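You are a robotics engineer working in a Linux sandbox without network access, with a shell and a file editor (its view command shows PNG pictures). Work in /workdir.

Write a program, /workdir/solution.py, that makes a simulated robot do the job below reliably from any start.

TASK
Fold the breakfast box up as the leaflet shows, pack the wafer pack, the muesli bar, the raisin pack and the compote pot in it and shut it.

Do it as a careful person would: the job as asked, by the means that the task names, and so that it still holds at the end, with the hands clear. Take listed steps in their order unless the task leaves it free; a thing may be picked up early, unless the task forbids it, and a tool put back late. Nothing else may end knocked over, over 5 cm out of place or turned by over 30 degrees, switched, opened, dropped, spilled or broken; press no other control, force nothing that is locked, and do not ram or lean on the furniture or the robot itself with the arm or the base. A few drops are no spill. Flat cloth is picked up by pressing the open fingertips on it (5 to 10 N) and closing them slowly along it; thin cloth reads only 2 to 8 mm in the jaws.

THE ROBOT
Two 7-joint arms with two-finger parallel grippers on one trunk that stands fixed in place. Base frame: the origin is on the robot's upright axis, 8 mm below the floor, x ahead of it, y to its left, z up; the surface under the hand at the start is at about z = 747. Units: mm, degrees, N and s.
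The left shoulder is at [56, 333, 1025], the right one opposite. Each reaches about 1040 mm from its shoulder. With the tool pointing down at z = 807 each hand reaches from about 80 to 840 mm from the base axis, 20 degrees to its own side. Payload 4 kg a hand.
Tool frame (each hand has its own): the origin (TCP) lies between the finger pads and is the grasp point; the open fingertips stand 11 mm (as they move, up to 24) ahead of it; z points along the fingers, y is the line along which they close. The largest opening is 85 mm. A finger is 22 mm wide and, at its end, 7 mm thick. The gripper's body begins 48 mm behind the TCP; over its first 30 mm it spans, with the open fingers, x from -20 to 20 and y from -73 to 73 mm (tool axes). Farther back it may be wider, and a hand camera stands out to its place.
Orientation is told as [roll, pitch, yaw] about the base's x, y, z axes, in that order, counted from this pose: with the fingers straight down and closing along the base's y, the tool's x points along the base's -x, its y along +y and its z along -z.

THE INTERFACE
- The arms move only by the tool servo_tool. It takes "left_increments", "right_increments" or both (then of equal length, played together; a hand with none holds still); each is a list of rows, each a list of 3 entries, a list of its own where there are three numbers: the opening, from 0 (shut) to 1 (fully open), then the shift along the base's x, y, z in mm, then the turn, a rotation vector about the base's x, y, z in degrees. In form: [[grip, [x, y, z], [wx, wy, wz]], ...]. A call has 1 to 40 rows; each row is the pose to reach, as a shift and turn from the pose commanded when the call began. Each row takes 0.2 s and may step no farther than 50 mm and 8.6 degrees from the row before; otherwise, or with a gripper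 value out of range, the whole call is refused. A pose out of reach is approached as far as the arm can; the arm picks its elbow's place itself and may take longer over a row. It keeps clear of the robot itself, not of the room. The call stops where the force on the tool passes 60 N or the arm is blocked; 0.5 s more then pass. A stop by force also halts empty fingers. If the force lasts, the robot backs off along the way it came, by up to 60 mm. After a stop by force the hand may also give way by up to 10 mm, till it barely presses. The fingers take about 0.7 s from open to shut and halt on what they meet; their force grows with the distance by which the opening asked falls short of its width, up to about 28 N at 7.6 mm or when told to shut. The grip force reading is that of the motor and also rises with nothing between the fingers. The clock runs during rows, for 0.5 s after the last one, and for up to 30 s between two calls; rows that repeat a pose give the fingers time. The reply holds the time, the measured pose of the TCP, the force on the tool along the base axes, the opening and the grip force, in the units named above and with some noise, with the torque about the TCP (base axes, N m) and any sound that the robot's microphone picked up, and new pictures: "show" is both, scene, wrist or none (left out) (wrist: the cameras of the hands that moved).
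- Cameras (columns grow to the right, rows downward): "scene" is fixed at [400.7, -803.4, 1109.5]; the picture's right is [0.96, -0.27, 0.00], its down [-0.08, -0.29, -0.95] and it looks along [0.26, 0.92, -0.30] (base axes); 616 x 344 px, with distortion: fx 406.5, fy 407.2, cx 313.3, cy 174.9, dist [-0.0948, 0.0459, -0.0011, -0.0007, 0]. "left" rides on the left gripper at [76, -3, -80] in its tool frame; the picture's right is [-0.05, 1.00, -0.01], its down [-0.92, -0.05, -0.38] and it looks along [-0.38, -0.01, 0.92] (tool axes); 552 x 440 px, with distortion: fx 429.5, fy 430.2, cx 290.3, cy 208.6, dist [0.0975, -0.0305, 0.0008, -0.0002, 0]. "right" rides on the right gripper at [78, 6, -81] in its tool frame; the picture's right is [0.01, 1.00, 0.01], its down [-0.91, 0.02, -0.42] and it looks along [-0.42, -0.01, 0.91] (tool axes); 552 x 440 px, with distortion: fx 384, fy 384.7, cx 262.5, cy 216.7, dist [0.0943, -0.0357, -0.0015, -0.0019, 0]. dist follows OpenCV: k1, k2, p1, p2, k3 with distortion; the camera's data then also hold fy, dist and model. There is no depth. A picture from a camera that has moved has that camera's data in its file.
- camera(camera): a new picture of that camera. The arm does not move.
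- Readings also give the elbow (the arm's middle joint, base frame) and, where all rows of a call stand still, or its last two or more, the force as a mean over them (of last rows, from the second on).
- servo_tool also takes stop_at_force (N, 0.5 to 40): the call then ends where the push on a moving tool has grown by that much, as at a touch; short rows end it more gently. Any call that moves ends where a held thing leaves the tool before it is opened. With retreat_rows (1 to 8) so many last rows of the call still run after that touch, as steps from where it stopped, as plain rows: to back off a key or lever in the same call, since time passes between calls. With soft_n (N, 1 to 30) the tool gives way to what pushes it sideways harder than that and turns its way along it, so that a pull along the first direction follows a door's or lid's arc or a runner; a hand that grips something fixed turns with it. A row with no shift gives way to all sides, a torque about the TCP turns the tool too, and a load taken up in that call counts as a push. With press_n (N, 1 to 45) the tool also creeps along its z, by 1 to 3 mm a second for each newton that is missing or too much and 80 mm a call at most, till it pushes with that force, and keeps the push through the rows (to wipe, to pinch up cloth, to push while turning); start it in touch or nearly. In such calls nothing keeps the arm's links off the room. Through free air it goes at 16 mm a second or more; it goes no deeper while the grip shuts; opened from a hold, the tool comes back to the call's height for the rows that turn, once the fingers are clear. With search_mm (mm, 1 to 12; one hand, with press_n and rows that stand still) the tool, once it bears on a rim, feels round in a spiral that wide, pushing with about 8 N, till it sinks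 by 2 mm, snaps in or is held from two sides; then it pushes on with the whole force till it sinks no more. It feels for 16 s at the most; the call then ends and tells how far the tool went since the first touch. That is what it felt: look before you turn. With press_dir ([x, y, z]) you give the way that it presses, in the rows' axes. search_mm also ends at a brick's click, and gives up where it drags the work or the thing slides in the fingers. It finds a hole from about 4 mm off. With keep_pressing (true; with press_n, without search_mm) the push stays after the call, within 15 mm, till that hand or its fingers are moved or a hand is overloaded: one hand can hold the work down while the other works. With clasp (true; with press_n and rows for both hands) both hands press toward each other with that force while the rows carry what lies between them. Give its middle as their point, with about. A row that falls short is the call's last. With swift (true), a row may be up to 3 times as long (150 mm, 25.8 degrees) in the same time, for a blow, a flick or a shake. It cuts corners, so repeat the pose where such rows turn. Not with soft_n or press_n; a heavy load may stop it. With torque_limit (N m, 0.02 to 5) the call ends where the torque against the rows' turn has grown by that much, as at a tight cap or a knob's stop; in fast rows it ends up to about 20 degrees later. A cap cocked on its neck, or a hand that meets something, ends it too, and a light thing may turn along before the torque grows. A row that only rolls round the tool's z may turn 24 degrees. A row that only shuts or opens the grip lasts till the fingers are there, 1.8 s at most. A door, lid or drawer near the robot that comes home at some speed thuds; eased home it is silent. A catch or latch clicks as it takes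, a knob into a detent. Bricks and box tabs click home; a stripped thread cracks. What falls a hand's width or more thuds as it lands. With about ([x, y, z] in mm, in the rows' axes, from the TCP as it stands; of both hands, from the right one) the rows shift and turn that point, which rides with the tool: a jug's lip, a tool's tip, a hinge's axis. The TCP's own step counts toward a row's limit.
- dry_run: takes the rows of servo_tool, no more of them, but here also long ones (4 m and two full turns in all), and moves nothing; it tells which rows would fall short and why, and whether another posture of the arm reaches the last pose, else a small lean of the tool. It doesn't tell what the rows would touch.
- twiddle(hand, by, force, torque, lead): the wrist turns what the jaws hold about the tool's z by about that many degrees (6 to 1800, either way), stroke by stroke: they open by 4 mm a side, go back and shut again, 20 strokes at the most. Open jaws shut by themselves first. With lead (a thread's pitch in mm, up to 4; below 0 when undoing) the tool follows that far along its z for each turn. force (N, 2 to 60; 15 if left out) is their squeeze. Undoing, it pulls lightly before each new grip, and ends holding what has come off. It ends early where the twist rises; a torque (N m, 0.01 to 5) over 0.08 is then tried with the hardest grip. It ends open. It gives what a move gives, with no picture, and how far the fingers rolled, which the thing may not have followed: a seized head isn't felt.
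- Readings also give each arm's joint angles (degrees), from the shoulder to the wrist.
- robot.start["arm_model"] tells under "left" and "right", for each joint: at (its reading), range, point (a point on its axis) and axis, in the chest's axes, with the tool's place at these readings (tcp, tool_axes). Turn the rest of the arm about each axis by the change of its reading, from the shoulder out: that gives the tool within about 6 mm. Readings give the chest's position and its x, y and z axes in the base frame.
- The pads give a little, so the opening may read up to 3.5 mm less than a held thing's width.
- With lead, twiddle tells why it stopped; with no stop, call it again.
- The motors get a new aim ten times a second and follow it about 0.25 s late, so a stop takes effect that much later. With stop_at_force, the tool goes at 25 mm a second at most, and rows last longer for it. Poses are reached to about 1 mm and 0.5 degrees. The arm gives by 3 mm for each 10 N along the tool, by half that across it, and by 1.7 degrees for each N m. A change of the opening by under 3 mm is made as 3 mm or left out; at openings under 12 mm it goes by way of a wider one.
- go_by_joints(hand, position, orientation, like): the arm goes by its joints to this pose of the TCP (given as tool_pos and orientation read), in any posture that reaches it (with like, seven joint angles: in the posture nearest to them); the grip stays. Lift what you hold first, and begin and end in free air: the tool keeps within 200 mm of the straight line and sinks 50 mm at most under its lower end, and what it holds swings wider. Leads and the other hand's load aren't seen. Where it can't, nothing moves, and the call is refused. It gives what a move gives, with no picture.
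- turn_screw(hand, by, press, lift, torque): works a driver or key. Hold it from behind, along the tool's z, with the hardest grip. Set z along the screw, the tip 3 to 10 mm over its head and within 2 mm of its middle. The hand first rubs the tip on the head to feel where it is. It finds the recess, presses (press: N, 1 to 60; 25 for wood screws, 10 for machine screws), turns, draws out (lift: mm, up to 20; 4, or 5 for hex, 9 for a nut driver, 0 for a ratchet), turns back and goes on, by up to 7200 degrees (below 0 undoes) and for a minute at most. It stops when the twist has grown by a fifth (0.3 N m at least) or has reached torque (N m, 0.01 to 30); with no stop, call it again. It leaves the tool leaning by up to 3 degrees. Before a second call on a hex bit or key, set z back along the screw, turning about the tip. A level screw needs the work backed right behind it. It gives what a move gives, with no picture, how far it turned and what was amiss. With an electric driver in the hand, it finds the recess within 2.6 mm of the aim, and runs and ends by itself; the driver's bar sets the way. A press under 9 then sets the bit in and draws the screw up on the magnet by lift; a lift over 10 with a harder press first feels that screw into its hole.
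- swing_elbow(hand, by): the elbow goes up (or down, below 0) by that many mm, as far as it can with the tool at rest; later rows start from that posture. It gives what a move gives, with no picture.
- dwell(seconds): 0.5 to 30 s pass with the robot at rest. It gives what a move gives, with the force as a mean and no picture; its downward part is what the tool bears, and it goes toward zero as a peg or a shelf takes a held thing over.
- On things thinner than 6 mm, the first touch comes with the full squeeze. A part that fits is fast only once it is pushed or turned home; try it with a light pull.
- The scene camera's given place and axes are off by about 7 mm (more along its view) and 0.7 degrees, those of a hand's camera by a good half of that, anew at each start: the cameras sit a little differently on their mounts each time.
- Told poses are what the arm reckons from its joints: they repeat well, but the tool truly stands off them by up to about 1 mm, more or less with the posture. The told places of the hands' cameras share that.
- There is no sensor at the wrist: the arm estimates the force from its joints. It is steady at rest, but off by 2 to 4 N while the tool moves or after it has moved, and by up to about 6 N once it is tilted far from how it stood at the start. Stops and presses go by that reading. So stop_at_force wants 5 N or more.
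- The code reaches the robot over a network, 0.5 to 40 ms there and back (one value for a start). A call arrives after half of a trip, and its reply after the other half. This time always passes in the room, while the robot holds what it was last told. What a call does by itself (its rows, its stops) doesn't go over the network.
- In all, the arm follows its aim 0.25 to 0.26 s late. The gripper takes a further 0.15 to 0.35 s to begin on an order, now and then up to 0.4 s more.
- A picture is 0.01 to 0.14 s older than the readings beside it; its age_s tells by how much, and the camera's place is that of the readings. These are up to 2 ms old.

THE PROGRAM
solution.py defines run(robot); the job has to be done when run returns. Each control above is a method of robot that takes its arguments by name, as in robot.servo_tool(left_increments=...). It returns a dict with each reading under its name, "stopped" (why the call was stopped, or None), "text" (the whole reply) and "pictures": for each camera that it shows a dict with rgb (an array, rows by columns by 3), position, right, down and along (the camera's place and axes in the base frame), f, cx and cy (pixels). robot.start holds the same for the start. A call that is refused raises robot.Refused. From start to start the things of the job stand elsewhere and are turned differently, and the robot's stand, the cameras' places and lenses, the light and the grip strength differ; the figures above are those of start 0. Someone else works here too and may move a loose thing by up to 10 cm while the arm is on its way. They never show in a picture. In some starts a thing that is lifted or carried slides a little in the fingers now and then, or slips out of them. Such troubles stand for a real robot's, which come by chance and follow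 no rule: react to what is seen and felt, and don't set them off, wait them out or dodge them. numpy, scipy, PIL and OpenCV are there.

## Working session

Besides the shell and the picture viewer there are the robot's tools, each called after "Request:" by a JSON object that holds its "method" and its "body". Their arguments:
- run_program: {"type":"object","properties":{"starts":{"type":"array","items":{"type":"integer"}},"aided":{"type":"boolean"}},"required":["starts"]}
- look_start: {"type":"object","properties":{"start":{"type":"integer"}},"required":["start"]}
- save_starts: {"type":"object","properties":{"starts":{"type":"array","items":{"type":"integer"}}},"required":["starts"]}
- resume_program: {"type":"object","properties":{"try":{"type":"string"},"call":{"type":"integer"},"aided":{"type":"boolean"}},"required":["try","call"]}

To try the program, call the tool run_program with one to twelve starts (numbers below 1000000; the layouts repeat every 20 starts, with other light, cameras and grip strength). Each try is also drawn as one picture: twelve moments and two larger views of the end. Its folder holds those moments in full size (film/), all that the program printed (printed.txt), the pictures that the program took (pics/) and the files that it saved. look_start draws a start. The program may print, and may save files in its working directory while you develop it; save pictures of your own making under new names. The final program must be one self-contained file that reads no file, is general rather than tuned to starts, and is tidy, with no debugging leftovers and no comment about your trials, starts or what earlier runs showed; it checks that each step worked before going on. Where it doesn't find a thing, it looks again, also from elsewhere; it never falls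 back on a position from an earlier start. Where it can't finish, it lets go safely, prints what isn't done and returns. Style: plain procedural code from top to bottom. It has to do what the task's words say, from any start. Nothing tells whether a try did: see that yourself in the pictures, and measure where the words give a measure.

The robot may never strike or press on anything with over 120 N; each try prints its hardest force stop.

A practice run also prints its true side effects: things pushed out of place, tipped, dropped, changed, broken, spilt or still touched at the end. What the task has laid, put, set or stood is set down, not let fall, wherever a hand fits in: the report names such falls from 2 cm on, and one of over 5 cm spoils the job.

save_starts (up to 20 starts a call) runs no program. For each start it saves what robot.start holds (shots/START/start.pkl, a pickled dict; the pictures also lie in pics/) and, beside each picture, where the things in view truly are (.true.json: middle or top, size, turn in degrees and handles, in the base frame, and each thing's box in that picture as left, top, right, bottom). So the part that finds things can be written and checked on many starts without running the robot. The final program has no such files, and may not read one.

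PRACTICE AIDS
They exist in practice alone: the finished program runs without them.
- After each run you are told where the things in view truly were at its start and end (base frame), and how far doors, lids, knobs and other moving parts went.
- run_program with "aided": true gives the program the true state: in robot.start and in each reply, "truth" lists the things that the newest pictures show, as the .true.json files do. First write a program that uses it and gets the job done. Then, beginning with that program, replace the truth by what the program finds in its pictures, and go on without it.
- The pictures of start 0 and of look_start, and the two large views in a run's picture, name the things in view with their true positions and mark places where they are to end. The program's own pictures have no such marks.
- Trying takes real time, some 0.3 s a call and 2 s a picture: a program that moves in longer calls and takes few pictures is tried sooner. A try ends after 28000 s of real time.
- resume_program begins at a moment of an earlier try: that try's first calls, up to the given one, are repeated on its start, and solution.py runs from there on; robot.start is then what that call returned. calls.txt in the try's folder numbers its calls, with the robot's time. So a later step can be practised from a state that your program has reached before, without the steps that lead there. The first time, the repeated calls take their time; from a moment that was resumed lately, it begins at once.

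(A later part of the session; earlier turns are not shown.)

Request:
{"method": "run_program", "body": {"starts": [300,301,302,303,304,305,306,307,308,309]}}

```text
start 300: the program ran to its end; ended at 980 s after 547 calls; force stops 0; side effects: none; picture: runs/076_start300/film.png
truly, at the start (base frame, mm): breakfast box middle [575.0, 158.0, 749.0], turned 160.0 degrees; wafer pack middle [576.0, 552.0, 759.0], turned 95.0 degrees; breakfast box inside top [575.0, 156.0, 750.0], turned 160.0 degrees; muesli bar middle [598.0, -304.0, 756.0], turned -143.0 degrees; raisin pack middle [443.0, 451.0, 757.0], turned -25.0 degrees; compote pot middle [802.0, -235.0, 760.0], turned 172.0 degrees; breakfast box inner wall middle [634.0, 320.0, 749.0], turned to -0.0 degrees (shut 90.0, open 0.0); breakfast box right front ear middle [498.0, 306.0, 749.0], turned to -0.0 degrees (shut 90.0, open 0.0); breakfast box wall top middle [624.0, 292.0, 749.0], turned to -0.0 degrees (shut 90.0, open 0.0); breakfast box front wall middle [614.0, 264.0, 749.0], turned to -0.0 degrees (shut 90.0, open 0.0); breakfast box lid flap middle [464.0, -147.0, 749.0], turned to 0.0 degrees (shut 90.0, open 0.0); breakfast box lid middle [499.0, -50.0, 749.0], turned to 0.0 degrees (shut 90.0, open 0.0); breakfast box right lid wing middle [392.0, -15.0, 749.0], turned to 0.0 degrees (shut 90.0, open 0.0); breakfast box left lid wing middle [604.0, -92.0, 749.0], turned to 0.0 degrees (shut 90.0, open 0.0); breakfast box right side middle [459.0, 200.0, 749.0], turned to 0.0 degrees (shut 90.0, open 0.0); breakfast box back wall middle [536.0, 51.0, 749.0], turned to -0.0 degrees (shut 90.0, open 0.0)
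truly, at the end (base frame, mm): breakfast box middle [486.0, 101.0, 749.0], turned 179.0 degrees; short divider middle [614.0, -560.0, 771.0], turned 4.0 degrees; long divider middle [617.0, -599.0, 771.0], turned 4.0 degrees; short divider middle [619.0, -637.0, 771.0], turned 4.0 degrees; divider holder middle [619.0, -637.0, 755.0], turned -86.0 degrees; long divider middle [622.0, -676.0, 771.0], turned 4.0 degrees; breakfast box wall top middle [488.0, 184.0, 802.0], turned to 89.6 degrees (shut 90.0, open 0.0); breakfast box front wall middle [488.0, 188.0, 776.0], turned to 89.5 degrees (shut 90.0, open 0.0); breakfast box inner wall middle [488.0, 180.0, 776.0], turned to 89.7 degrees (shut 90.0, open 0.0); breakfast box lid flap middle [488.0, 176.0, 779.0], turned to 87.0 degrees (shut 90.0, open 0.0)
truly, parts that move: breakfast box inner wall turns from 90 (shut) to 0 (open) degrees: -0 at the start, -0 to 108.1 on the way, 89.7 at the end; breakfast box right front ear turns from 90 (shut) to 0 (open) degrees: -0 at the start, -42.6 to 145.8 on the way, 89.6 at the end; breakfast box wall top turns from 90 (shut) to 0 (open) degrees: -0 at the start, -0.1 to 106.5 on the way, 89.6 at the end; breakfast box front wall turns from 90 (shut) to 0 (open) degrees: -0 at the start, -0 to 91.2 on the way, 89.5 at the end; breakfast box lid flap turns from 90 (shut) to 0 (open) degrees: 0 at the start, 0 to 112.3 on the way, 87 at the end; breakfast box lid turns from 90 (shut) to 0 (open) degrees: 0 at the start, -1 to 92.7 on the way, 92.7 at the end; breakfast box right lid wing turns from 90 (shut) to 0 (open) degrees: 0 at the start, 0 to 165.3 on the way, 95.4 at the end; breakfast box left lid wing turns from 90 (shut) to 0 (open) degrees: 0 at the start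, 0 to 169 on the way, 97.3 at the end
The box is folded, packed and shut.

start 301: the program ran to its end; ended at 1126 s after 669 calls; force stops 0; side effects: none; picture: runs/076_start301/film.png
truly, at the start (base frame, mm): breakfast box middle [554.0, 64.0, 745.0], turned 177.0 degrees; wafer pack middle [447.0, 438.0, 755.0], turned 170.0 degrees; breakfast box inside top [554.0, 62.0, 746.0], turned 177.0 degrees; muesli bar middle [472.0, 310.0, 753.0], turned 39.0 degrees; raisin pack middle [430.0, -298.0, 753.0], turned 115.0 degrees; compote pot middle [550.0, -362.0, 755.0], turned -54.0 degrees; breakfast box lid middle [544.0, -157.0, 745.0], turned to 0.0 degrees (shut 90.0, open 0.0); breakfast box back wall middle [549.0, -49.0, 745.0], turned to -0.0 degrees (shut 90.0, open 0.0); breakfast box right lid wing middle [432.0, -156.0, 745.0], turned to 0.0 degrees (shut 90.0, open 0.0); breakfast box wall top middle [560.0, 207.0, 745.0], turned to -0.0 degrees (shut 90.0, open 0.0); breakfast box inner wall middle [562.0, 236.0, 745.0], turned to -0.0 degrees (shut 90.0, open 0.0); breakfast box front wall middle [559.0, 177.0, 745.0], turned to -0.0 degrees (shut 90.0, open 0.0); breakfast box right front ear middle [436.0, 182.0, 745.0], turned to -0.0 degrees (shut 90.0, open 0.0); breakfast box lid flap middle [540.0, -260.0, 745.0], turned to 0.0 degrees (shut 90.0, open 0.0); breakfast box left lid wing middle [657.0, -165.0, 745.0], turned to 0.0 degrees (shut 90.0, open 0.0); breakfast box right back ear middle [426.0, -43.0, 745.0], turned to 0.0 degrees (shut 90.0, open 0.0)
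truly, at the end (base frame, mm): breakfast box middle [467.0, 95.0, 745.0], turned -176.0 degrees; short divider middle [581.0, -534.0, 769.0], turned -3.0 degrees; long divider middle [579.0, -577.0, 769.0], turned -3.0 degrees; short divider middle [577.0, -620.0, 769.0], turned -3.0 degrees; divider holder middle [577.0, -620.0, 752.0], turned -93.0 degrees; long divider middle [575.0, -663.0, 769.0], turned -3.0 degrees; breakfast box wall top middle [461.0, 178.0, 798.0], turned to 91.0 degrees (shut 90.0, open 0.0); short divider middle [600.0, -749.0, 765.0], turned 7.0 degrees; breakfast box front wall middle [461.0, 181.0, 772.0], turned to 89.5 degrees (shut 90.0, open 0.0); breakfast box inner wall middle [462.0, 174.0, 772.0], turned to 88.3 degrees (shut 90.0, open 0.0); breakfast box lid flap middle [462.0, 170.0, 774.0], turned to 86.9 degrees (shut 90.0, open 0.0)
truly, parts that move: breakfast box lid turns from 90 (shut) to 0 (open) degrees: 0 at the start, -1 to 92.9 on the way, 92.9 at the end; breakfast box back wall turns from 90 (shut) to 0 (open) degrees: -0 at the start, -2.2 to 87.8 on the way, 87.7 at the end; breakfast box right lid wing turns from 90 (shut) to 0 (open) degrees: 0 at the start, 0 to 166.6 on the way, 95.9 at the end; breakfast box wall top turns from 90 (shut) to 0 (open) degrees: -0 at the start, -0.1 to 111.8 on the way, 91 at the end; breakfast box inner wall turns from 90 (shut) to 0 (open) degrees: -0 at the start, -0.4 to 108.1 on the way, 88.3 at the end; breakfast box front wall turns from 90 (shut) to 0 (open) degrees: -0 at the start, -0 to 91.1 on the way, 89.5 at the end; breakfast box right front ear turns from 90 (shut) to 0 (open) degrees: -0 at the start, -42.4 to 147.1 on the way, 89.6 at the end; breakfast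 box lid flap turns from 90 (shut) to 0 (open) degrees: 0 at the start, 0 to 110.2 on the way, 86.9 at the end
The box is folded, packed and shut.

start 302: the program ran to its end; ended at 1140 s after 624 calls; force stops 0; side effects: none; picture: runs/076_start302/film.png
truly, at the start (base frame, mm): breakfast box middle [620.0, -56.0, 733.0], turned 1.0 degrees; wafer pack middle [460.0, 357.0, 743.0], turned 81.0 degrees; breakfast box inside top [620.0, -55.0, 735.0], turned 1.0 degrees; muesli bar middle [647.0, 379.0, 742.0], turned -144.0 degrees; raisin pack middle [463.0, -277.0, 741.0], turned 13.0 degrees; compote pot middle [804.0, -280.0, 743.0], turned -136.0 degrees; breakfast box left lid wing middle [502.0, 165.0, 733.0], turned to 0.0 degrees (shut 90.0, open 0.0); breakfast box lid middle [615.0, 165.0, 733.0], turned to 0.0 degrees (shut 90.0, open 0.0); breakfast box left back ear middle [495.0, 53.0, 733.0], turned to 0.0 degrees (shut 90.0, open 0.0); breakfast box lid flap middle [613.0, 268.0, 733.0], turned to 0.0 degrees (shut 90.0, open 0.0); breakfast box left front ear middle [500.0, -172.0, 733.0], turned to -0.0 degrees (shut 90.0, open 0.0); breakfast box back wall middle [618.0, 57.0, 733.0], turned to -0.0 degrees (shut 90.0, open 0.0); breakfast box inner wall middle [624.0, -229.0, 733.0], turned to -0.0 degrees (shut 90.0, open 0.0); breakfast box wall top middle [624.0, -200.0, 733.0], turned to -0.0 degrees (shut 90.0, open 0.0); breakfast box front wall middle [623.0, -170.0, 733.0], turned to -0.0 degrees (shut 90.0, open 0.0); breakfast box right lid wing middle [728.0, 171.0, 733.0], turned to 0.0 degrees (shut 90.0, open 0.0)
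truly, at the end (base frame, mm): breakfast box middle [503.0, -98.0, 733.0], turned -2.0 degrees; short divider middle [649.0, -655.0, 755.0], turned 7.0 degrees; breakfast box wall top middle [500.0, -181.0, 787.0], turned to 89.0 degrees (shut 90.0, open 0.0); long divider middle [653.0, -694.0, 755.0], turned 7.0 degrees; breakfast box front wall middle [500.0, -185.0, 760.0], turned to 89.5 degrees (shut 90.0, open 0.0); breakfast box inner wall middle [500.0, -177.0, 761.0], turned to 90.3 degrees (shut 90.0, open 0.0); short divider middle [658.0, -733.0, 755.0], turned 7.0 degrees; divider holder middle [658.0, -733.0, 740.0], turned -83.0 degrees; long divider middle [662.0, -771.0, 755.0], turned 7.0 degrees
truly, parts that move: breakfast box left lid wing turns from 90 (shut) to 0 (open) degrees: 0 at the start, 0 to 165.1 on the way, 95.3 at the end; breakfast box lid turns from 90 (shut) to 0 (open) degrees: 0 at the start, -1 to 92.3 on the way, 92.3 at the end; breakfast box left back ear turns from 90 (shut) to 0 (open) degrees: 0 at the start, -39.9 to 147.5 on the way, 89.5 at the end; breakfast box lid flap turns from 90 (shut) to 0 (open) degrees: 0 at the start, 0 to 114.9 on the way, 87.6 at the end; breakfast box left front ear turns from 90 (shut) to 0 (open) degrees: -0 at the start, -40 to 146.3 on the way, 89.6 at the end; breakfast box back wall turns from 90 (shut) to 0 (open) degrees: -0 at the start, -2.3 to 90.4 on the way, 88.3 at the end; breakfast box inner wall turns from 90 (shut) to 0 (open) degrees: -0 at the start, -0 to 101.7 on the way, 90.3 at the end; breakfast box wall top turns from 90 (shut) to 0 (open) degrees: -0 at the start, -0.1 to 107.5 on the way, 89 at the end
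The box is folded, packed and shut.

start 303: the program ran to its end; ended at 999 s after 547 calls; force stops 0; side effects: none; picture: runs/076_start303/film.png
truly, at the start (base frame, mm): breakfast box middle [610.0, 12.0, 738.0], turned 175.0 degrees; wafer pack middle [527.0, 334.0, 747.0], turned 56.0 degrees; breakfast box inside top [610.0, 10.0, 739.0], turned 175.0 degrees; muesli bar middle [707.0, 378.0, 746.0], turned -127.0 degrees; raisin pack middle [609.0, -487.0, 746.0], turned 120.0 degrees; compote pot middle [736.0, -391.0, 749.0], turned 65.0 degrees; breakfast box right front ear middle [498.0, 135.0, 738.0], turned to -0.0 degrees (shut 90.0, open 0.0); breakfast box inner wall middle [626.0, 183.0, 738.0], turned to -0.0 degrees (shut 90.0, open 0.0); breakfast box wall top middle [623.0, 154.0, 738.0], turned to -0.0 degrees (shut 90.0, open 0.0); breakfast box front wall middle [621.0, 124.0, 738.0], turned to -0.0 degrees (shut 90.0, open 0.0); breakfast box right lid wing middle [477.0, -201.0, 738.0], turned to 0.0 degrees (shut 90.0, open 0.0); breakfast box right side middle [487.0, 23.0, 738.0], turned to 0.0 degrees (shut 90.0, open 0.0); breakfast box lid middle [589.0, -209.0, 738.0], turned to 0.0 degrees (shut 90.0, open 0.0); breakfast box lid flap middle [579.0, -312.0, 738.0], turned to 0.0 degrees (shut 90.0, open 0.0); breakfast box right back ear middle [477.0, -89.0, 738.0], turned to 0.0 degrees (shut 90.0, open 0.0); breakfast box back wall middle [599.0, -101.0, 738.0], turned to -0.0 degrees (shut 90.0, open 0.0)
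truly, at the end (base frame, mm): breakfast box middle [532.0, 97.0, 738.0], turned -178.0 degrees; short divider middle [578.0, -655.0, 760.0], turned -3.0 degrees; long divider middle [575.0, -694.0, 760.0], turned -3.0 degrees; short divider middle [573.0, -733.0, 760.0], turned -3.0 degrees; breakfast box wall top middle [530.0, 180.0, 791.0], turned to 88.6 degrees (shut 90.0, open 0.0); divider holder middle [573.0, -733.0, 744.0], turned -93.0 degrees; breakfast box front wall middle [530.0, 184.0, 765.0], turned to 89.5 degrees (shut 90.0, open 0.0); long divider middle [571.0, -773.0, 760.0], turned -3.0 degrees; breakfast box inner wall middle [530.0, 176.0, 765.0], turned to 90.7 degrees (shut 90.0, open 0.0); breakfast box lid flap middle [530.0, 172.0, 767.0], turned to 86.8 degrees (shut 90.0, open 0.0); breakfast box left front ear middle [598.0, 182.0, 765.0], turned to 89.6 degrees (shut 90.0, open 0.0); short divider middle [568.0, -812.0, 760.0], turned -3.0 degrees
truly, parts that move: breakfast box right front ear turns from 90 (shut) to 0 (open) degrees: -0 at the start, -32.2 to 145.5 on the way, 89.6 at the end; breakfast box inner wall turns from 90 (shut) to 0 (open) degrees: -0 at the start, -0 to 104.7 on the way, 90.7 at the end; breakfast box wall top turns from 90 (shut) to 0 (open) degrees: -0 at the start, -0.1 to 105.6 on the way, 88.6 at the end; breakfast box front wall turns from 90 (shut) to 0 (open) degrees: -0 at the start, -0 to 91 on the way, 89.5 at the end; breakfast box right lid wing turns from 90 (shut) to 0 (open) degrees: 0 at the start, 0 to 166.1 on the way, 96 at the end; breakfast box right side turns from 90 (shut) to 0 (open) degrees: 0 at the start, 0 to 148 on the way, 89.4 at the end; breakfast box lid turns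 from 90 (shut) to 0 (open) degrees: 0 at the start, -1 to 92.9 on the way, 92.9 at the end; breakfast box lid flap turns from 90 (shut) to 0 (open) degrees: 0 at the start, 0 to 108.6 on the way, 86.8 at the end
The box is folded, packed and shut.

start 304: the program ran to its end; ended at 1280 s after 751 calls; force stops 0; side effects: none; picture: runs/076_start304/film.png
truly, at the start (base frame, mm): breakfast box middle [564.0, 110.0, 734.0], turned -173.0 degrees; wafer pack middle [786.0, 323.0, 743.0], turned 166.0 degrees; breakfast box inside top [564.0, 109.0, 735.0], turned -173.0 degrees; muesli bar middle [497.0, 424.0, 742.0], turned 99.0 degrees; raisin pack middle [747.0, -250.0, 743.0], turned 143.0 degrees; compote pot middle [473.0, -277.0, 744.0], turned 95.0 degrees; breakfast box inner wall middle [542.0, 281.0, 734.0], turned to -0.0 degrees (shut 90.0, open 0.0); breakfast box wall top middle [546.0, 252.0, 734.0], turned to -0.0 degrees (shut 90.0, open 0.0); breakfast box right lid wing middle [480.0, -127.0, 734.0], turned to 0.0 degrees (shut 90.0, open 0.0); breakfast box front wall middle [550.0, 223.0, 734.0], turned to -0.0 degrees (shut 90.0, open 0.0); breakfast box right back ear middle [456.0, -17.0, 734.0], turned to 0.0 degrees (shut 90.0, open 0.0); breakfast box right front ear middle [428.0, 207.0, 734.0], turned to -0.0 degrees (shut 90.0, open 0.0); breakfast box left front ear middle [672.0, 237.0, 734.0], turned to -0.0 degrees (shut 90.0, open 0.0); breakfast box lid middle [591.0, -109.0, 734.0], turned to 0.0 degrees (shut 90.0, open 0.0); breakfast box lid flap middle [604.0, -212.0, 734.0], turned to 0.0 degrees (shut 90.0, open 0.0); breakfast box back wall middle [578.0, -2.0, 734.0], turned to -0.0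 degrees (shut 90.0, open 0.0)
truly, at the end (base frame, mm): breakfast box middle [507.0, 96.0, 734.0], turned -177.0 degrees; long divider middle [648.0, -638.0, 755.0], turned 3.0 degrees; breakfast box wall top middle [503.0, 180.0, 787.0], turned to 87.5 degrees (shut 90.0, open 0.0); breakfast box front wall middle [503.0, 183.0, 761.0], turned to 89.5 degrees (shut 90.0, open 0.0); breakfast box inner wall middle [503.0, 176.0, 761.0], turned to 91.7 degrees (shut 90.0, open 0.0); breakfast box lid flap middle [503.0, 172.0, 763.0], turned to 86.8 degrees (shut 90.0, open 0.0); breakfast box left front ear middle [570.0, 183.0, 761.0], turned to 89.6 degrees (shut 90.0, open 0.0)
truly, parts that move: breakfast box inner wall turns from 90 (shut) to 0 (open) degrees: -0 at the start, -0 to 108.7 on the way, 91.7 at the end; breakfast box wall top turns from 90 (shut) to 0 (open) degrees: -0 at the start, -0.1 to 104.8 on the way, 87.5 at the end; breakfast box right lid wing turns from 90 (shut) to 0 (open) degrees: 0 at the start, 0 to 165.9 on the way, 95.6 at the end; breakfast box front wall turns from 90 (shut) to 0 (open) degrees: -0 at the start, -0 to 91.2 on the way, 89.5 at the end; breakfast box right back ear turns from 90 (shut) to 0 (open) degrees: 0 at the start, -41.4 to 145.7 on the way, 89.6 at the end; breakfast box right front ear turns from 90 (shut) to 0 (open) degrees: -0 at the start, -41.5 to 147.6 on the way, 89.6 at the end; breakfast box left front ear turns from 90 (shut) to 0 (open) degrees: -0 at the start, -27.9 to 146.4 on the way, 89.6 at the end; breakfast box lid turns from 90 (shut) to 0 (open) degrees: 0 at the start, -1.1 to 93 on the way, 93 at the end
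The box is folded, packed and shut.

start 305: the program ran to its end; ended at 1014 s after 556 calls; force stops 0; side effects: none; picture: runs/076_start305/film.png
truly, at the start (base frame, mm): breakfast box middle [601.0, 32.0, 744.0], turned 159.0 degrees; wafer pack middle [579.0, 322.0, 753.0], turned 95.0 degrees; breakfast box inside top [600.0, 31.0, 745.0], turned 159.0 degrees; muesli bar middle [743.0, 436.0, 751.0], turned 122.0 degrees; raisin pack middle [696.0, -392.0, 752.0], turned -64.0 degrees; compote pot middle [743.0, -196.0, 755.0], turned 85.0 degrees; breakfast box right front ear middle [526.0, 181.0, 744.0], turned to -0.0 degrees (shut 90.0, open 0.0); breakfast box right lid wing middle [415.0, -137.0, 744.0], turned to 0.0 degrees (shut 90.0, open 0.0); breakfast box right back ear middle [446.0, -29.0, 744.0], turned to 0.0 degrees (shut 90.0, open 0.0); breakfast box lid middle [522.0, -174.0, 744.0], turned to 0.0 degrees (shut 90.0, open 0.0); breakfast box right side middle [486.0, 76.0, 744.0], turned to 0.0 degrees (shut 90.0, open 0.0); breakfast box back wall middle [560.0, -73.0, 744.0], turned to -0.0 degrees (shut 90.0, open 0.0); breakfast box wall top middle [652.0, 166.0, 744.0], turned to -0.0 degrees (shut 90.0, open 0.0); breakfast box inner wall middle [662.0, 193.0, 744.0], turned to -0.0 degrees (shut 90.0, open 0.0); breakfast box front wall middle [641.0, 138.0, 744.0], turned to -0.0 degrees (shut 90.0, open 0.0); breakfast box lid flap middle [485.0, -271.0, 744.0], turned to 0.0 degrees (shut 90.0, open 0.0)
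truly, at the end (base frame, mm): breakfast box middle [535.0, 100.0, 744.0], turned 180.0 degrees; breakfast box wall top middle [536.0, 184.0, 797.0], turned to 88.8 degrees (shut 90.0, open 0.0); breakfast box front wall middle [536.0, 187.0, 771.0], turned to 89.5 degrees (shut 90.0, open 0.0); breakfast box inner wall middle [536.0, 180.0, 771.0], turned to 90.4 degrees (shut 90.0, open 0.0); breakfast box lid flap middle [536.0, 175.0, 772.0], turned to 86.7 degrees (shut 90.0, open 0.0)
truly, parts that move: breakfast box right front ear turns from 90 (shut) to 0 (open) degrees: -0 at the start, -40.7 to 146.2 on the way, 89.6 at the end; breakfast box right lid wing turns from 90 (shut) to 0 (open) degrees: 0 at the start, 0 to 164.9 on the way, 95.2 at the end; breakfast box right back ear turns from 90 (shut) to 0 (open) degrees: 0 at the start, -40.7 to 149 on the way, 89.5 at the end; breakfast box lid turns from 90 (shut) to 0 (open) degrees: 0 at the start, -1 to 93.1 on the way, 93.1 at the end; breakfast box right side turns from 90 (shut) to 0 (open) degrees: 0 at the start, 0 to 150 on the way, 89.5 at the end; breakfast box back wall turns from 90 (shut) to 0 (open) degrees: -0 at the start, -2.2 to 90.5 on the way, 87.7 at the end; breakfast box wall top turns from 90 (shut) to 0 (open) degrees: -0 at the start, -0.1 to 107.1 on the way, 88.8 at the end; breakfast box inner wall turns from 90 (shut) to 0 (open) degrees: -0 at the start, -0 to 107.7 on the way, 90.4 at the end
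The box is folded, packed and shut.

start 306: the program ran to its end; ended at 940 s after 506 calls; force stops 0; side effects: none; picture: runs/076_start306/film.png
truly, at the start (base frame, mm): breakfast box middle [523.0, -23.0, 733.0], turned -166.0 degrees; wafer pack middle [486.0, 345.0, 743.0], turned 139.0 degrees; breakfast box inside top [523.0, -25.0, 735.0], turned -166.0 degrees; muesli bar middle [717.0, 319.0, 740.0], turned -93.0 degrees; raisin pack middle [751.0, -417.0, 742.0], turned -19.0 degrees; compote pot middle [536.0, -438.0, 744.0], turned -125.0 degrees; breakfast box inner wall middle [482.0, 145.0, 733.0], turned to -0.0 degrees (shut 90.0, open 0.0); breakfast box wall top middle [489.0, 116.0, 733.0], turned to -0.0 degrees (shut 90.0, open 0.0); breakfast box front wall middle [496.0, 87.0, 733.0], turned to -0.0 degrees (shut 90.0, open 0.0); breakfast box left front ear middle [616.0, 115.0, 733.0], turned to -0.0 degrees (shut 90.0, open 0.0); breakfast box right front ear middle [377.0, 57.0, 733.0], turned to -0.0 degrees (shut 90.0, open 0.0); breakfast box right lid wing middle [466.0, -268.0, 733.0], turned to 0.0 degrees (shut 90.0, open 0.0); breakfast box lid middle [575.0, -238.0, 733.0], turned to 0.0 degrees (shut 90.0, open 0.0); breakfast box right back ear middle [430.0, -162.0, 733.0], turned to 0.0 degrees (shut 90.0, open 0.0); breakfast box left side middle [642.0, 6.0, 733.0], turned to 0.0 degrees (shut 90.0, open 0.0); breakfast box back wall middle [550.0, -133.0, 733.0], turned to -0.0 degrees (shut 90.0, open 0.0)
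truly, at the end (base frame, mm): breakfast box middle [469.0, 86.0, 733.0], turned -177.0 degrees; short divider middle [481.0, -655.0, 755.0], turned -4.0 degrees; long divider middle [478.0, -694.0, 755.0], turned -4.0 degrees; short divider middle [475.0, -733.0, 755.0], turned -4.0 degrees; divider holder middle [475.0, -733.0, 739.0], turned -94.0 degrees; long divider middle [472.0, -771.0, 755.0], turned -4.0 degrees; breakfast box wall top middle [464.0, 169.0, 787.0], turned to 85.7 degrees (shut 90.0, open 0.0); breakfast box front wall middle [464.0, 172.0, 760.0], turned to 89.5 degrees (shut 90.0, open 0.0); breakfast box inner wall middle [465.0, 165.0, 761.0], turned to 93.5 degrees (shut 90.0, open 0.0); breakfast box left front ear middle [532.0, 173.0, 760.0], turned to 89.6 degrees (shut 90.0, open 0.0); breakfast box lid flap middle [465.0, 161.0, 763.0], turned to 87.8 degrees (shut 90.0, open 0.0); short divider middle [469.0, -810.0, 755.0], turned -4.0 degrees
truly, parts that move: breakfast box inner wall turns from 90 (shut) to 0 (open) degrees: -0 at the start, -0 to 109 on the way, 93.5 at the end; breakfast box wall top turns from 90 (shut) to 0 (open) degrees: -0 at the start, -0.1 to 106.8 on the way, 85.7 at the end; breakfast box front wall turns from 90 (shut) to 0 (open) degrees: -0 at the start, -0 to 91.4 on the way, 89.5 at the end; breakfast box left front ear turns from 90 (shut) to 0 (open) degrees: -0 at the start, -31.7 to 147 on the way, 89.6 at the end; breakfast box right front ear turns from 90 (shut) to 0 (open) degrees: -0 at the start, -43.2 to 146.7 on the way, 89.6 at the end; breakfast box right lid wing turns from 90 (shut) to 0 (open) degrees: 0 at the start, 0 to 163.8 on the way, 94.7 at the end; breakfast box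 lid turns from 90 (shut) to 0 (open) degrees: 0 at the start, -1 to 92.1 on the way, 92.1 at the end; breakfast box right back ear turns from 90 (shut) to 0 (open) degrees: 0 at the start, -43.1 to 146.4 on the way, 89.5 at the end
The box is folded, packed and shut.

start 307: the program ran to its end; ended at 1064 s after 594 calls; force stops 0; side effects: none; picture: runs/076_start307/film.png
truly, at the start (base frame, mm): breakfast box middle [570.0, 115.0, 740.0], turned 145.0 degrees; wafer pack middle [710.0, 443.0, 749.0], turned 47.0 degrees; breakfast box inside top [569.0, 114.0, 741.0], turned 145.0 degrees; muesli bar middle [528.0, 461.0, 747.0], turned 162.0 degrees; raisin pack middle [525.0, -370.0, 748.0], turned -114.0 degrees; compote pot middle [546.0, -288.0, 751.0], turned 125.0 degrees; breakfast box left lid wing middle [533.0, -133.0, 740.0], turned to 0.0 degrees (shut 90.0, open 0.0); breakfast box lid middle [442.0, -66.0, 740.0], turned to -0.0 degrees (shut 90.0, open 0.0); breakfast box left back ear middle [606.0, -47.0, 740.0], turned to 0.0 degrees (shut 90.0, open 0.0); breakfast box lid flap middle [383.0, -150.0, 740.0], turned to 0.0 degrees (shut 90.0, open 0.0); breakfast box back wall middle [505.0, 23.0, 740.0], turned to -0.0 degrees (shut 90.0, open 0.0); breakfast box right front ear middle [534.0, 278.0, 740.0], turned to -0.0 degrees (shut 90.0, open 0.0); breakfast box right side middle [469.0, 186.0, 740.0], turned to 0.0 degrees (shut 90.0, open 0.0); breakfast box right lid wing middle [348.0, -4.0, 740.0], turned to 0.0 degrees (shut 90.0, open 0.0); breakfast box left side middle [670.0, 45.0, 740.0], turned to 0.0 degrees (shut 90.0, open 0.0); breakfast box front wall middle [635.0, 208.0, 740.0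], turned to -0.0 degrees (shut 90.0, open 0.0)
truly, at the end (base frame, mm): breakfast box middle [502.0, 97.0, 740.0], turned -177.0 degrees; short divider middle [576.0, -649.0, 761.0], turned -3.0 degrees; long divider middle [574.0, -687.0, 761.0], turned -3.0 degrees; short divider middle [573.0, -725.0, 761.0], turned -3.0 degrees; breakfast box wall top middle [498.0, 181.0, 793.0], turned to 86.6 degrees (shut 90.0, open 0.0); divider holder middle [573.0, -725.0, 746.0], turned -93.0 degrees; breakfast box front wall middle [498.0, 184.0, 766.0], turned to 89.5 degrees (shut 90.0, open 0.0); breakfast box inner wall middle [498.0, 177.0, 767.0], turned to 92.6 degrees (shut 90.0, open 0.0); breakfast box lid flap middle [499.0, 173.0, 769.0], turned to 86.9 degrees (shut 90.0, open 0.0); breakfast box left front ear middle [566.0, 184.0, 767.0], turned to 89.6 degrees (shut 90.0, open 0.0)
truly, parts that move: breakfast box left lid wing turns from 90 (shut) to 0 (open) degrees: 0 at the start, 0 to 170.8 on the way, 97.6 at the end; breakfast box lid turns from 90 (shut) to 0 (open) degrees: -0 at the start, -1 to 92.9 on the way, 92.9 at the end; breakfast box left back ear turns from 90 (shut) to 0 (open) degrees: 0 at the start, -28.6 to 147.3 on the way, 89.5 at the end; breakfast box lid flap turns from 90 (shut) to 0 (open) degrees: 0 at the start, 0 to 108.7 on the way, 86.9 at the end; breakfast box back wall turns from 90 (shut) to 0 (open) degrees: -0 at the start, -2.2 to 88.1 on the way, 87.7 at the end; breakfast box right front ear turns from 90 (shut) to 0 (open) degrees: -0 at the start, -40.8 to 146.2 on the way, 89.6 at the end; breakfast box right side turns from 90 (shut) to 0 (open) degrees: 0 at the start, 0 to 150 on the way, 89.4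 at the end; breakfast box right lid wing turns from 90 (shut) to 0 (open) degrees: 0 at the start, 0 to 166.2 on the way, 95.5 at the end
The box is folded, packed and shut.

start 308: the program ran to its end; ended at 1107 s after 617 calls; force stops 0; side effects: none; picture: runs/076_start308/film.png
truly, at the start (base frame, mm): breakfast box middle [460.0, 101.0, 739.0], turned 166.0 degrees; wafer pack middle [468.0, 392.0, 749.0], turned 146.0 degrees; breakfast box inside top [460.0, 99.0, 740.0], turned 166.0 degrees; muesli bar middle [542.0, -393.0, 747.0], turned 86.0 degrees; raisin pack middle [617.0, 295.0, 748.0], turned -25.0 degrees; compote pot middle [368.0, -450.0, 749.0], turned 131.0 degrees; breakfast box front wall middle [487.0, 211.0, 739.0], turned to -0.0 degrees (shut 90.0, open 0.0); breakfast box wall top middle [494.0, 240.0, 739.0], turned to -0.0 degrees (shut 90.0, open 0.0); breakfast box inner wall middle [501.0, 268.0, 739.0], turned to -0.0 degrees (shut 90.0, open 0.0); breakfast box left front ear middle [606.0, 181.0, 739.0], turned to -0.0 degrees (shut 90.0, open 0.0); breakfast box left side middle [580.0, 72.0, 739.0], turned to 0.0 degrees (shut 90.0, open 0.0); breakfast box right front ear middle [367.0, 239.0, 739.0], turned to -0.0 degrees (shut 90.0, open 0.0); breakfast box lid flap middle [383.0, -215.0, 739.0], turned to 0.0 degrees (shut 90.0, open 0.0); breakfast box lid middle [408.0, -114.0, 739.0], turned to 0.0 degrees (shut 90.0, open 0.0); breakfast box right side middle [341.0, 130.0, 739.0], turned to 0.0 degrees (shut 90.0, open 0.0); breakfast box left lid wing middle [517.0, -144.0, 739.0], turned to 0.0 degrees (shut 90.0, open 0.0)
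truly, at the end (base frame, mm): breakfast box middle [461.0, 100.0, 739.0], turned -179.0 degrees; short divider middle [457.0, -635.0, 761.0], turned -2.0 degrees; long divider middle [440.0, -674.0, 761.0], turned -2.0 degrees; short divider middle [453.0, -713.0, 761.0], turned -2.0 degrees; divider holder middle [453.0, -713.0, 745.0], turned -92.0 degrees; breakfast box wall top middle [459.0, 184.0, 792.0], turned to 90.3 degrees (shut 90.0, open 0.0); breakfast box front wall middle [459.0, 187.0, 765.0], turned to 89.5 degrees (shut 90.0, open 0.0); breakfast box inner wall middle [459.0, 180.0, 766.0], turned to 88.9 degrees (shut 90.0, open 0.0); breakfast box lid flap middle [460.0, 175.0, 768.0], turned to 86.9 degrees (shut 90.0, open 0.0); breakfast box left front ear middle [527.0, 185.0, 766.0], turned to 89.6 degrees (shut 90.0, open 0.0)
truly, parts that move: breakfast box front wall turns from 90 (shut) to 0 (open) degrees: -0 at the start, -0 to 91.2 on the way, 89.5 at the end; breakfast box wall top turns from 90 (shut) to 0 (open) degrees: -0 at the start, -0.2 to 107.1 on the way, 90.3 at the end; breakfast box inner wall turns from 90 (shut) to 0 (open) degrees: -0 at the start, -0.1 to 109.2 on the way, 88.9 at the end; breakfast box left front ear turns from 90 (shut) to 0 (open) degrees: -0 at the start, -35 to 146.1 on the way, 89.6 at the end; breakfast box left side turns from 90 (shut) to 0 (open) degrees: 0 at the start, 0 to 148.6 on the way, 89.4 at the end; breakfast box right front ear turns from 90 (shut) to 0 (open) degrees: -0 at the start, -36.9 to 145.7 on the way, 89.6 at the end; breakfast box lid flap turns from 90 (shut) to 0 (open) degrees: 0 at the start, 0 to 111 on the way, 86.9 at the end; breakfast box lid turns from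 90 (shut) to 0 (open) degrees: 0 at the start, -1 to 92.9 on the way, 92.9 at the end
The box is folded, packed and shut.

start 309: the program ran to its end; ended at 1032 s after 579 calls; force stops 0; side effects: none; picture: runs/076_start309/film.png
truly, at the start (base frame, mm): breakfast box middle [581.0, -32.0, 734.0], turned 171.0 degrees; wafer pack middle [525.0, -425.0, 744.0], turned 8.0 degrees; breakfast box inside top [580.0, -33.0, 735.0], turned 171.0 degrees; muesli bar middle [376.0, 203.0, 741.0], turned 89.0 degrees; raisin pack middle [657.0, 442.0, 743.0], turned 28.0 degrees; compote pot middle [362.0, -101.0, 743.0], turned 54.0 degrees; breakfast box inner wall middle [607.0, 139.0, 734.0], turned to -0.0 degrees (shut 90.0, open 0.0); breakfast box wall top middle [602.0, 110.0, 734.0], turned to -0.0 degrees (shut 90.0, open 0.0); breakfast box right front ear middle [476.0, 98.0, 734.0], turned to -0.0 degrees (shut 90.0, open 0.0); breakfast box front wall middle [598.0, 80.0, 734.0], turned to -0.0 degrees (shut 90.0, open 0.0); breakfast box right back ear middle [442.0, -124.0, 734.0], turned to 0.0 degrees (shut 90.0, open 0.0); breakfast box right lid wing middle [436.0, -237.0, 734.0], turned to 0.0 degrees (shut 90.0, open 0.0); breakfast box back wall middle [564.0, -144.0, 734.0], turned to -0.0 degrees (shut 90.0, open 0.0); breakfast box right side middle [459.0, -13.0, 734.0], turned to 0.0 degrees (shut 90.0, open 0.0); breakfast box lid middle [547.0, -250.0, 734.0], turned to 0.0 degrees (shut 90.0, open 0.0); breakfast box left front ear middle [719.0, 61.0, 734.0], turned to -0.0 degrees (shut 90.0, open 0.0)
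truly, at the end (base frame, mm): breakfast box middle [460.0, 100.0, 734.0], turned -177.0 degrees; short divider middle [603.0, -609.0, 757.0], turned -24.0 degrees; long divider middle [587.0, -646.0, 757.0], turned -24.0 degrees; short divider middle [570.0, -683.0, 757.0], turned -24.0 degrees; divider holder middle [570.0, -683.0, 741.0], turned -114.0 degrees; long divider middle [553.0, -721.0, 757.0], turned -24.0 degrees; breakfast box wall top middle [456.0, 184.0, 787.0], turned to 85.6 degrees (shut 90.0, open 0.0); short divider middle [537.0, -758.0, 757.0], turned -24.0 degrees; breakfast box front wall middle [456.0, 187.0, 761.0], turned to 89.5 degrees (shut 90.0, open 0.0); breakfast box inner wall middle [456.0, 180.0, 761.0], turned to 93.6 degrees (shut 90.0, open 0.0); breakfast box left front ear middle [524.0, 187.0, 761.0], turned to 89.6 degrees (shut 90.0, open 0.0); breakfast box lid flap middle [457.0, 175.0, 763.0], turned to 87.0 degrees (shut 90.0, open 0.0)
truly, parts that move: breakfast box inner wall turns from 90 (shut) to 0 (open) degrees: -0 at the start, -0 to 108.3 on the way, 93.6 at the end; breakfast box wall top turns from 90 (shut) to 0 (open) degrees: -0 at the start, -0.1 to 106.4 on the way, 85.6 at the end; breakfast box right front ear turns from 90 (shut) to 0 (open) degrees: -0 at the start, -35.4 to 148.1 on the way, 89.6 at the end; breakfast box front wall turns from 90 (shut) to 0 (open) degrees: -0 at the start, -0 to 91.3 on the way, 89.5 at the end; breakfast box right back ear turns from 90 (shut) to 0 (open) degrees: 0 at the start, -35.4 to 147 on the way, 89.6 at the end; breakfast box right lid wing turns from 90 (shut) to 0 (open) degrees: 0 at the start, 0 to 164.7 on the way, 95 at the end; breakfast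 box back wall turns from 90 (shut) to 0 (open) degrees: -0 at the start, -2.2 to 89.4 on the way, 87.7 at the end; breakfast box right side turns from 90 (shut) to 0 (open) degrees: 0 at the start, 0 to 148.7 on the way, 89 at the end
The box is folded, packed and shut.
```

```bash
cd /workdir; md5sum solution.py tmp/final_076.py; ls runs | tail -4; ls runs/076_start304; ls runs/076_start304/pics | tail -12; ls runs/076_start304/film; head -5 runs/076_start304/calls.txt | cut -c1-220; for d in runs/076_*; do echo -n "${d: -3} "; grep -ciE 'left the tool|thud|slip|slid' $d/calls.txt; done
```

```text
9fbc97e8542a8098dfea4b82cc3cedd8  solution.py
9fbc97e8542a8098dfea4b82cc3cedd8  tmp/final_076.py
076_start306
076_start307
076_start308
076_start309
calls.txt
film
film.png
pics
printed.txt
solution.py
784_left.json
784_left.png
786_left.json
786_left.png
788_left.json
788_left.png
790_left.json
790_left.png
808_left.json
808_left.png
811_right.json
811_right.png
00_0s.png
01_42s.png
02_96s.png
03_136s.png
04_213s.png
05_296s.png
06_458s.png
07_643s.png
08_796s.png
09_929s.png
10_1146s.png
11_1280s.png
1 9.3 s go_by_joints
2 16.8 s go_by_joints
3 18.2 s servo_tool
4 19.7 s servo_tool
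5 19.7 s camera
300 0
301 0
302 0
303 0
304 0
305 0
306 0
307 0
308 0
309 0
```

View /workdir/runs/076_start304/film.png

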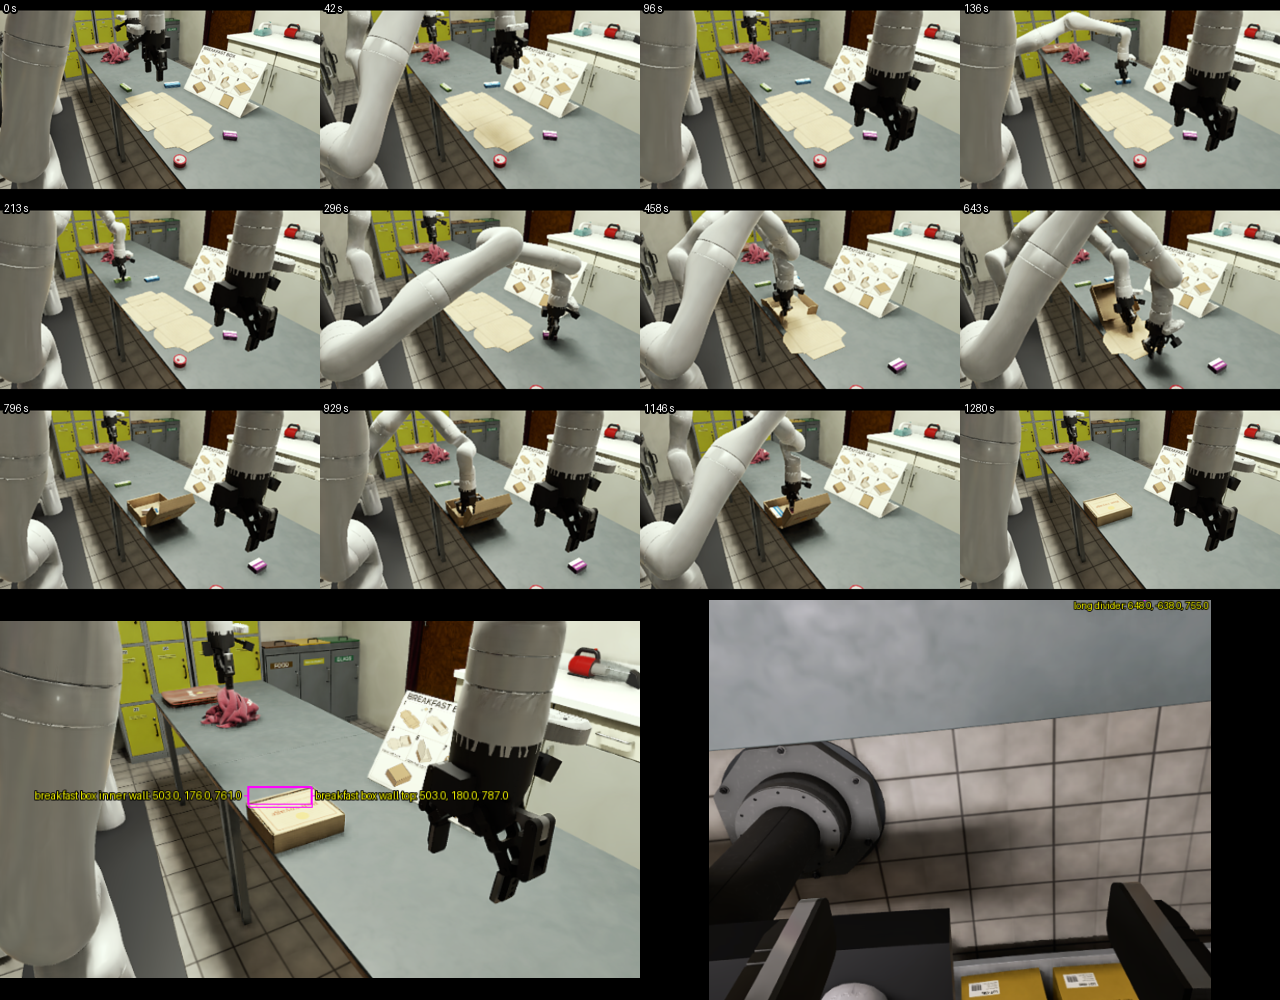

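```bash
cd /workdir && cat > C <<'E'
#!/usr/bin/env python3
# C run : packed + shut views of each try
import sys,glob,cv2,numpy as np,os
T=[]
for d in sorted(glob.glob(f'/workdir/runs/{sys.argv[1]}_*')):
    P=sorted(glob.glob(d+'/pics/*.png'),key=lambda s:int(os.path.basename(s).split('_')[0]))
    for p in P[-3:-1]:
        im=cv2.resize(cv2.imread(p)[40:400,70:480],(250,220),interpolation=cv2.INTER_AREA); cv2.putText(im,d[-3:],(3,15),0,.55,(0,255,255),2); T.append(im)
    print(d[-3:],len(P),'pics')
while len(T)%4: T.append(T[0]*0)
cv2.imwrite('/workdir/tmp/a.png',np.vstack([np.hstack(T[i:i+4]) for i in range(0,len(T),4)]))
E
chmod +x C; ./C 076 | tr '\n' ' '; python3 - <<'E'
import glob,cv2,numpy as np,os
P=sorted(glob.glob('/workdir/runs/076_start304/pics/*.png'),key=lambda s:int(os.path.basename(s).split('_')[0]))
P=[p for p in P if int(os.path.basename(p).split('_')[0])>425][:-7]
T=[]
for p in P:
    im=cv2.resize(cv2.imread(p),(210,168),interpolation=cv2.INTER_AREA); cv2.putText(im,os.path.basename(p)[:-4],(3,15),0,.5,(0,255,255),1); T.append(im)
while len(T)%6: T.append(T[0]*0)
cv2.imwrite('/workdir/tmp/b.png',np.vstack([np.hstack(T[i:i+6]) for i in range(0,len(T),6)]))
E
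grep -vE '^[0-9]+ [0-9.]+ s [a-z_]+$' runs/076_start304/calls.txt | head
```

```text
300 65 pics 301 68 pics 302 67 pics 303 65 pics 304 73 pics 305 65 pics 306 63 pics 307 67 pics 308 66 pics 309 66 pics 
```

View /workdir/tmp/a.png

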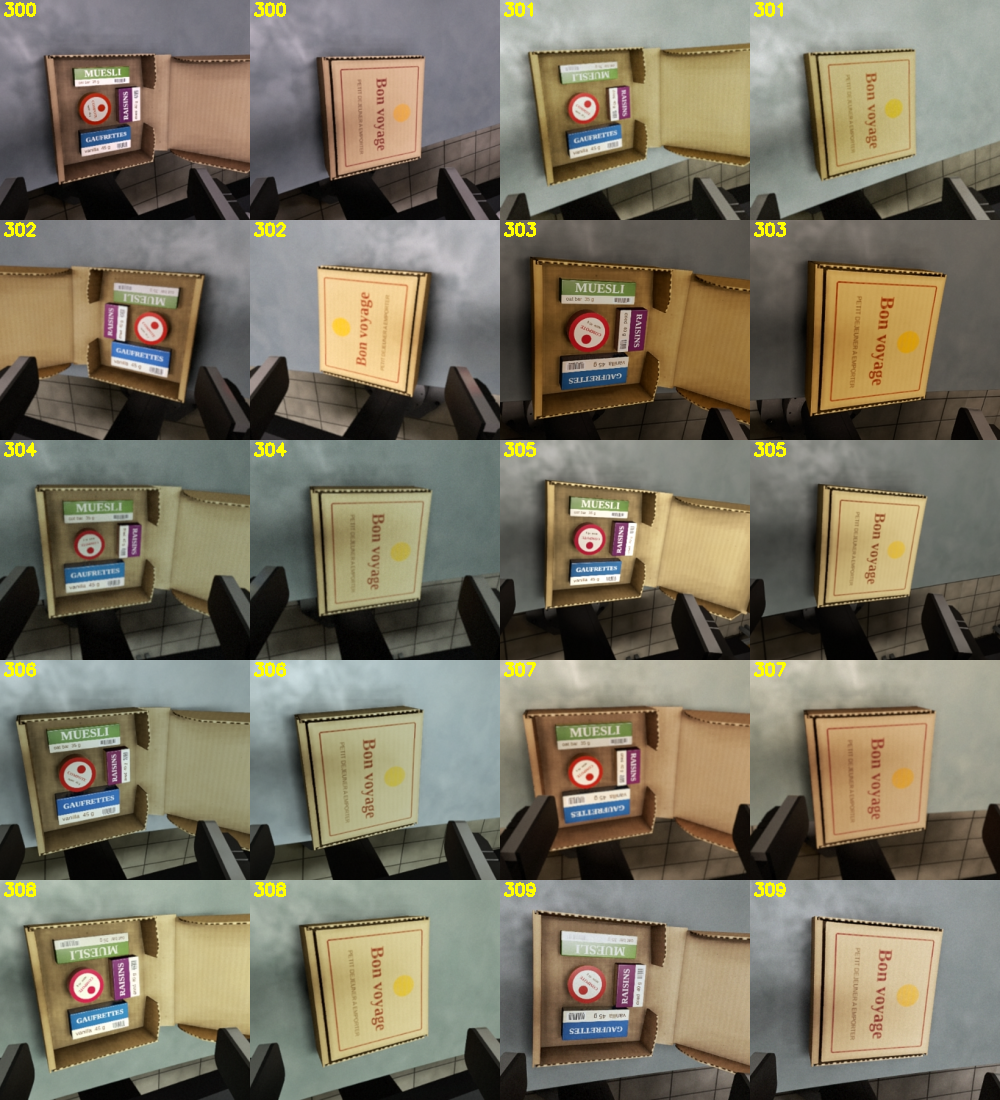

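View /workdir/tmp/b.png

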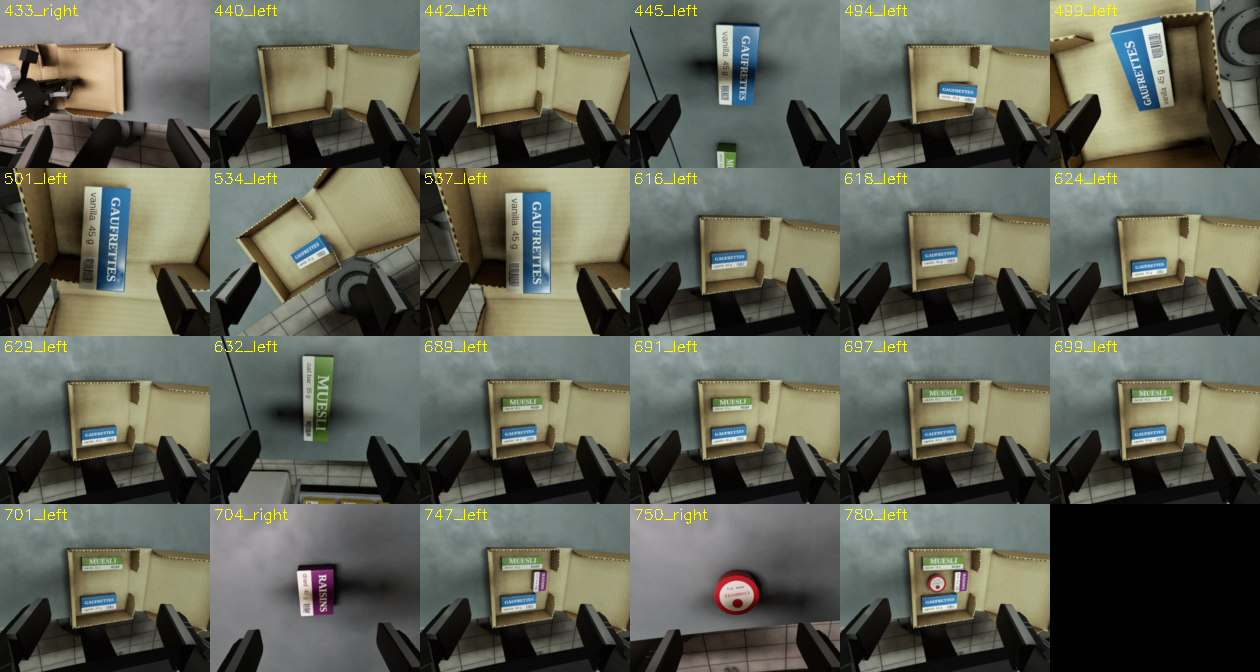

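```bash
cd /workdir && awk '$2>705 && $2<905 {printf "%s:%d%s ", $1,$2,substr($4,1,2)}' runs/076_start304/calls.txt; echo; ./F pick_up set_down put_by
```

```text
383:706se 384:706ca 385:709se 386:710se 387:714se 388:716se 389:717se 390:717ca 391:718se 392:718ca 393:722se 394:726se 395:726ca 396:728se 397:730se 398:732se 399:734se 400:735se 401:737se 402:738dw 403:739dw 404:740dw 405:741dw 406:742dw 407:743dw 408:745se 409:747se 410:748dw 411:749dw 412:750dw 413:751dw 414:752dw 415:753dw 416:754se 417:756se 418:757dw 419:758dw 420:759dw 421:760dw 422:761dw 423:762dw 424:763se 425:764dw 426:765dw 427:766dw 428:767dw 429:768dw 430:769dw 431:774se 432:775dw 433:776dw 434:777dw 435:778dw 436:779dw 437:780dw 438:782se 439:783se 440:785se 441:789se 442:791se 443:791ca 444:795se 445:801se 446:802se 447:802ca 448:810se 449:810ca 450:812se 451:814se 452:816se 453:818se 454:819dw 455:820dw 456:821dw 457:822dw 458:823dw 459:824dw 460:826se 461:827se 462:829se 463:830se 464:831dw 465:832dw 466:833dw 467:834dw 468:835dw 469:837dw 470:837se 471:838dw 472:839dw 473:840dw 474:841dw 475:842dw 476:843dw 477:845se 478:847se 479:850se 480:854se 481:854ca 482:859se 483:865se 484:865ca 485:866se 486:868se 487:870se 488:871se 489:872dw 490:873dw 491:874dw 492:875dw 493:876dw 494:877dw 495:879se 496:881se 497:882se 498:884se 499:886se 500:887se 501:888dw 502:889dw 503:890dw 504:891dw 505:892dw 506:893dw 507:895se 508:897se 509:898dw 510:899dw 511:900dw 512:901dw 513:902dw 514:903dw 
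def pick_up(name, for_box):
    """Takes the food and lifts it a little. Gives the hand and the pose that it took it in, or None if no grasp fits."""
    for _ in range(8):
        hand, pose = choose_grasp(name, for_box)
        if hand is None:
            return None
        pass_over(hand, raised(pose, 70, 85.0))
        before = S["food"][name]
        place, fit = fit_food([take(hand)], name, before, 30)
        if fit < 0.6:
            find_food(name)
            continue
        S["food"][name] = place
        turn = 0 if name == POT else (place[2] - before[2] + 90) % 180 - 90
        if np.linalg.norm(place[:2] - before[:2]) > 6 or abs(turn) > 5:
            continue
        pose = moved_with(pose, before, place, turn)
        move({hand: raised(pose, 28)}, step=15)
        move({hand: pose}, step=5, stop_at_force=6)
        if S["cmd"][hand][0][2] - pose[0][2] < 5 and squeeze(hand, name):
            pose = S["cmd"][hand]
            if not move({hand: raised(pose, 12)}, step=6, carrying=True)["stopped"] and grips(hand):
                S["held"] = hand
                return hand, pose
        release(hand)
        find_food(name)
    raise RuntimeError(f"the {name} couldn't be picked up")

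def set_down(name, hand, grasp, goal, heading, floor=0.0):
    """Carries the held food to goal, the tool's x toward heading, and lowers it till it stands. False if it got lost or stuck."""
    turn = heading - heading_of(grasp)
    pose = raised(moved_with(grasp, S["food"][name], goal, turn), floor)
    if not (pass_over(hand, raised(pose, 32), carrying=True) and grips(hand)):
        S["food"][name][:2] = S["cmd"][hand][0][:2]
        return False
    move({hand: raised(pose, -1)}, step=5, stop_at_force=6, carrying=True)
    S["food"][name][:3] = *goal[:2], S["food"][name][2] + turn
    return S["cmd"][hand][0][2] - pose[0][2] < 12

def put_by(hand):
    """Lets go; what the hand may still hold is first lowered onto whatever is under it."""
    pose = S["cmd"][hand]
    above = pose[0][2] - S["table"] - tip_reach(pose[2]) - 6
    if above > 10 and grips(hand):
        move({hand: raised(pose, -above)}, step=5, stop_at_force=8)
    release(hand)
```

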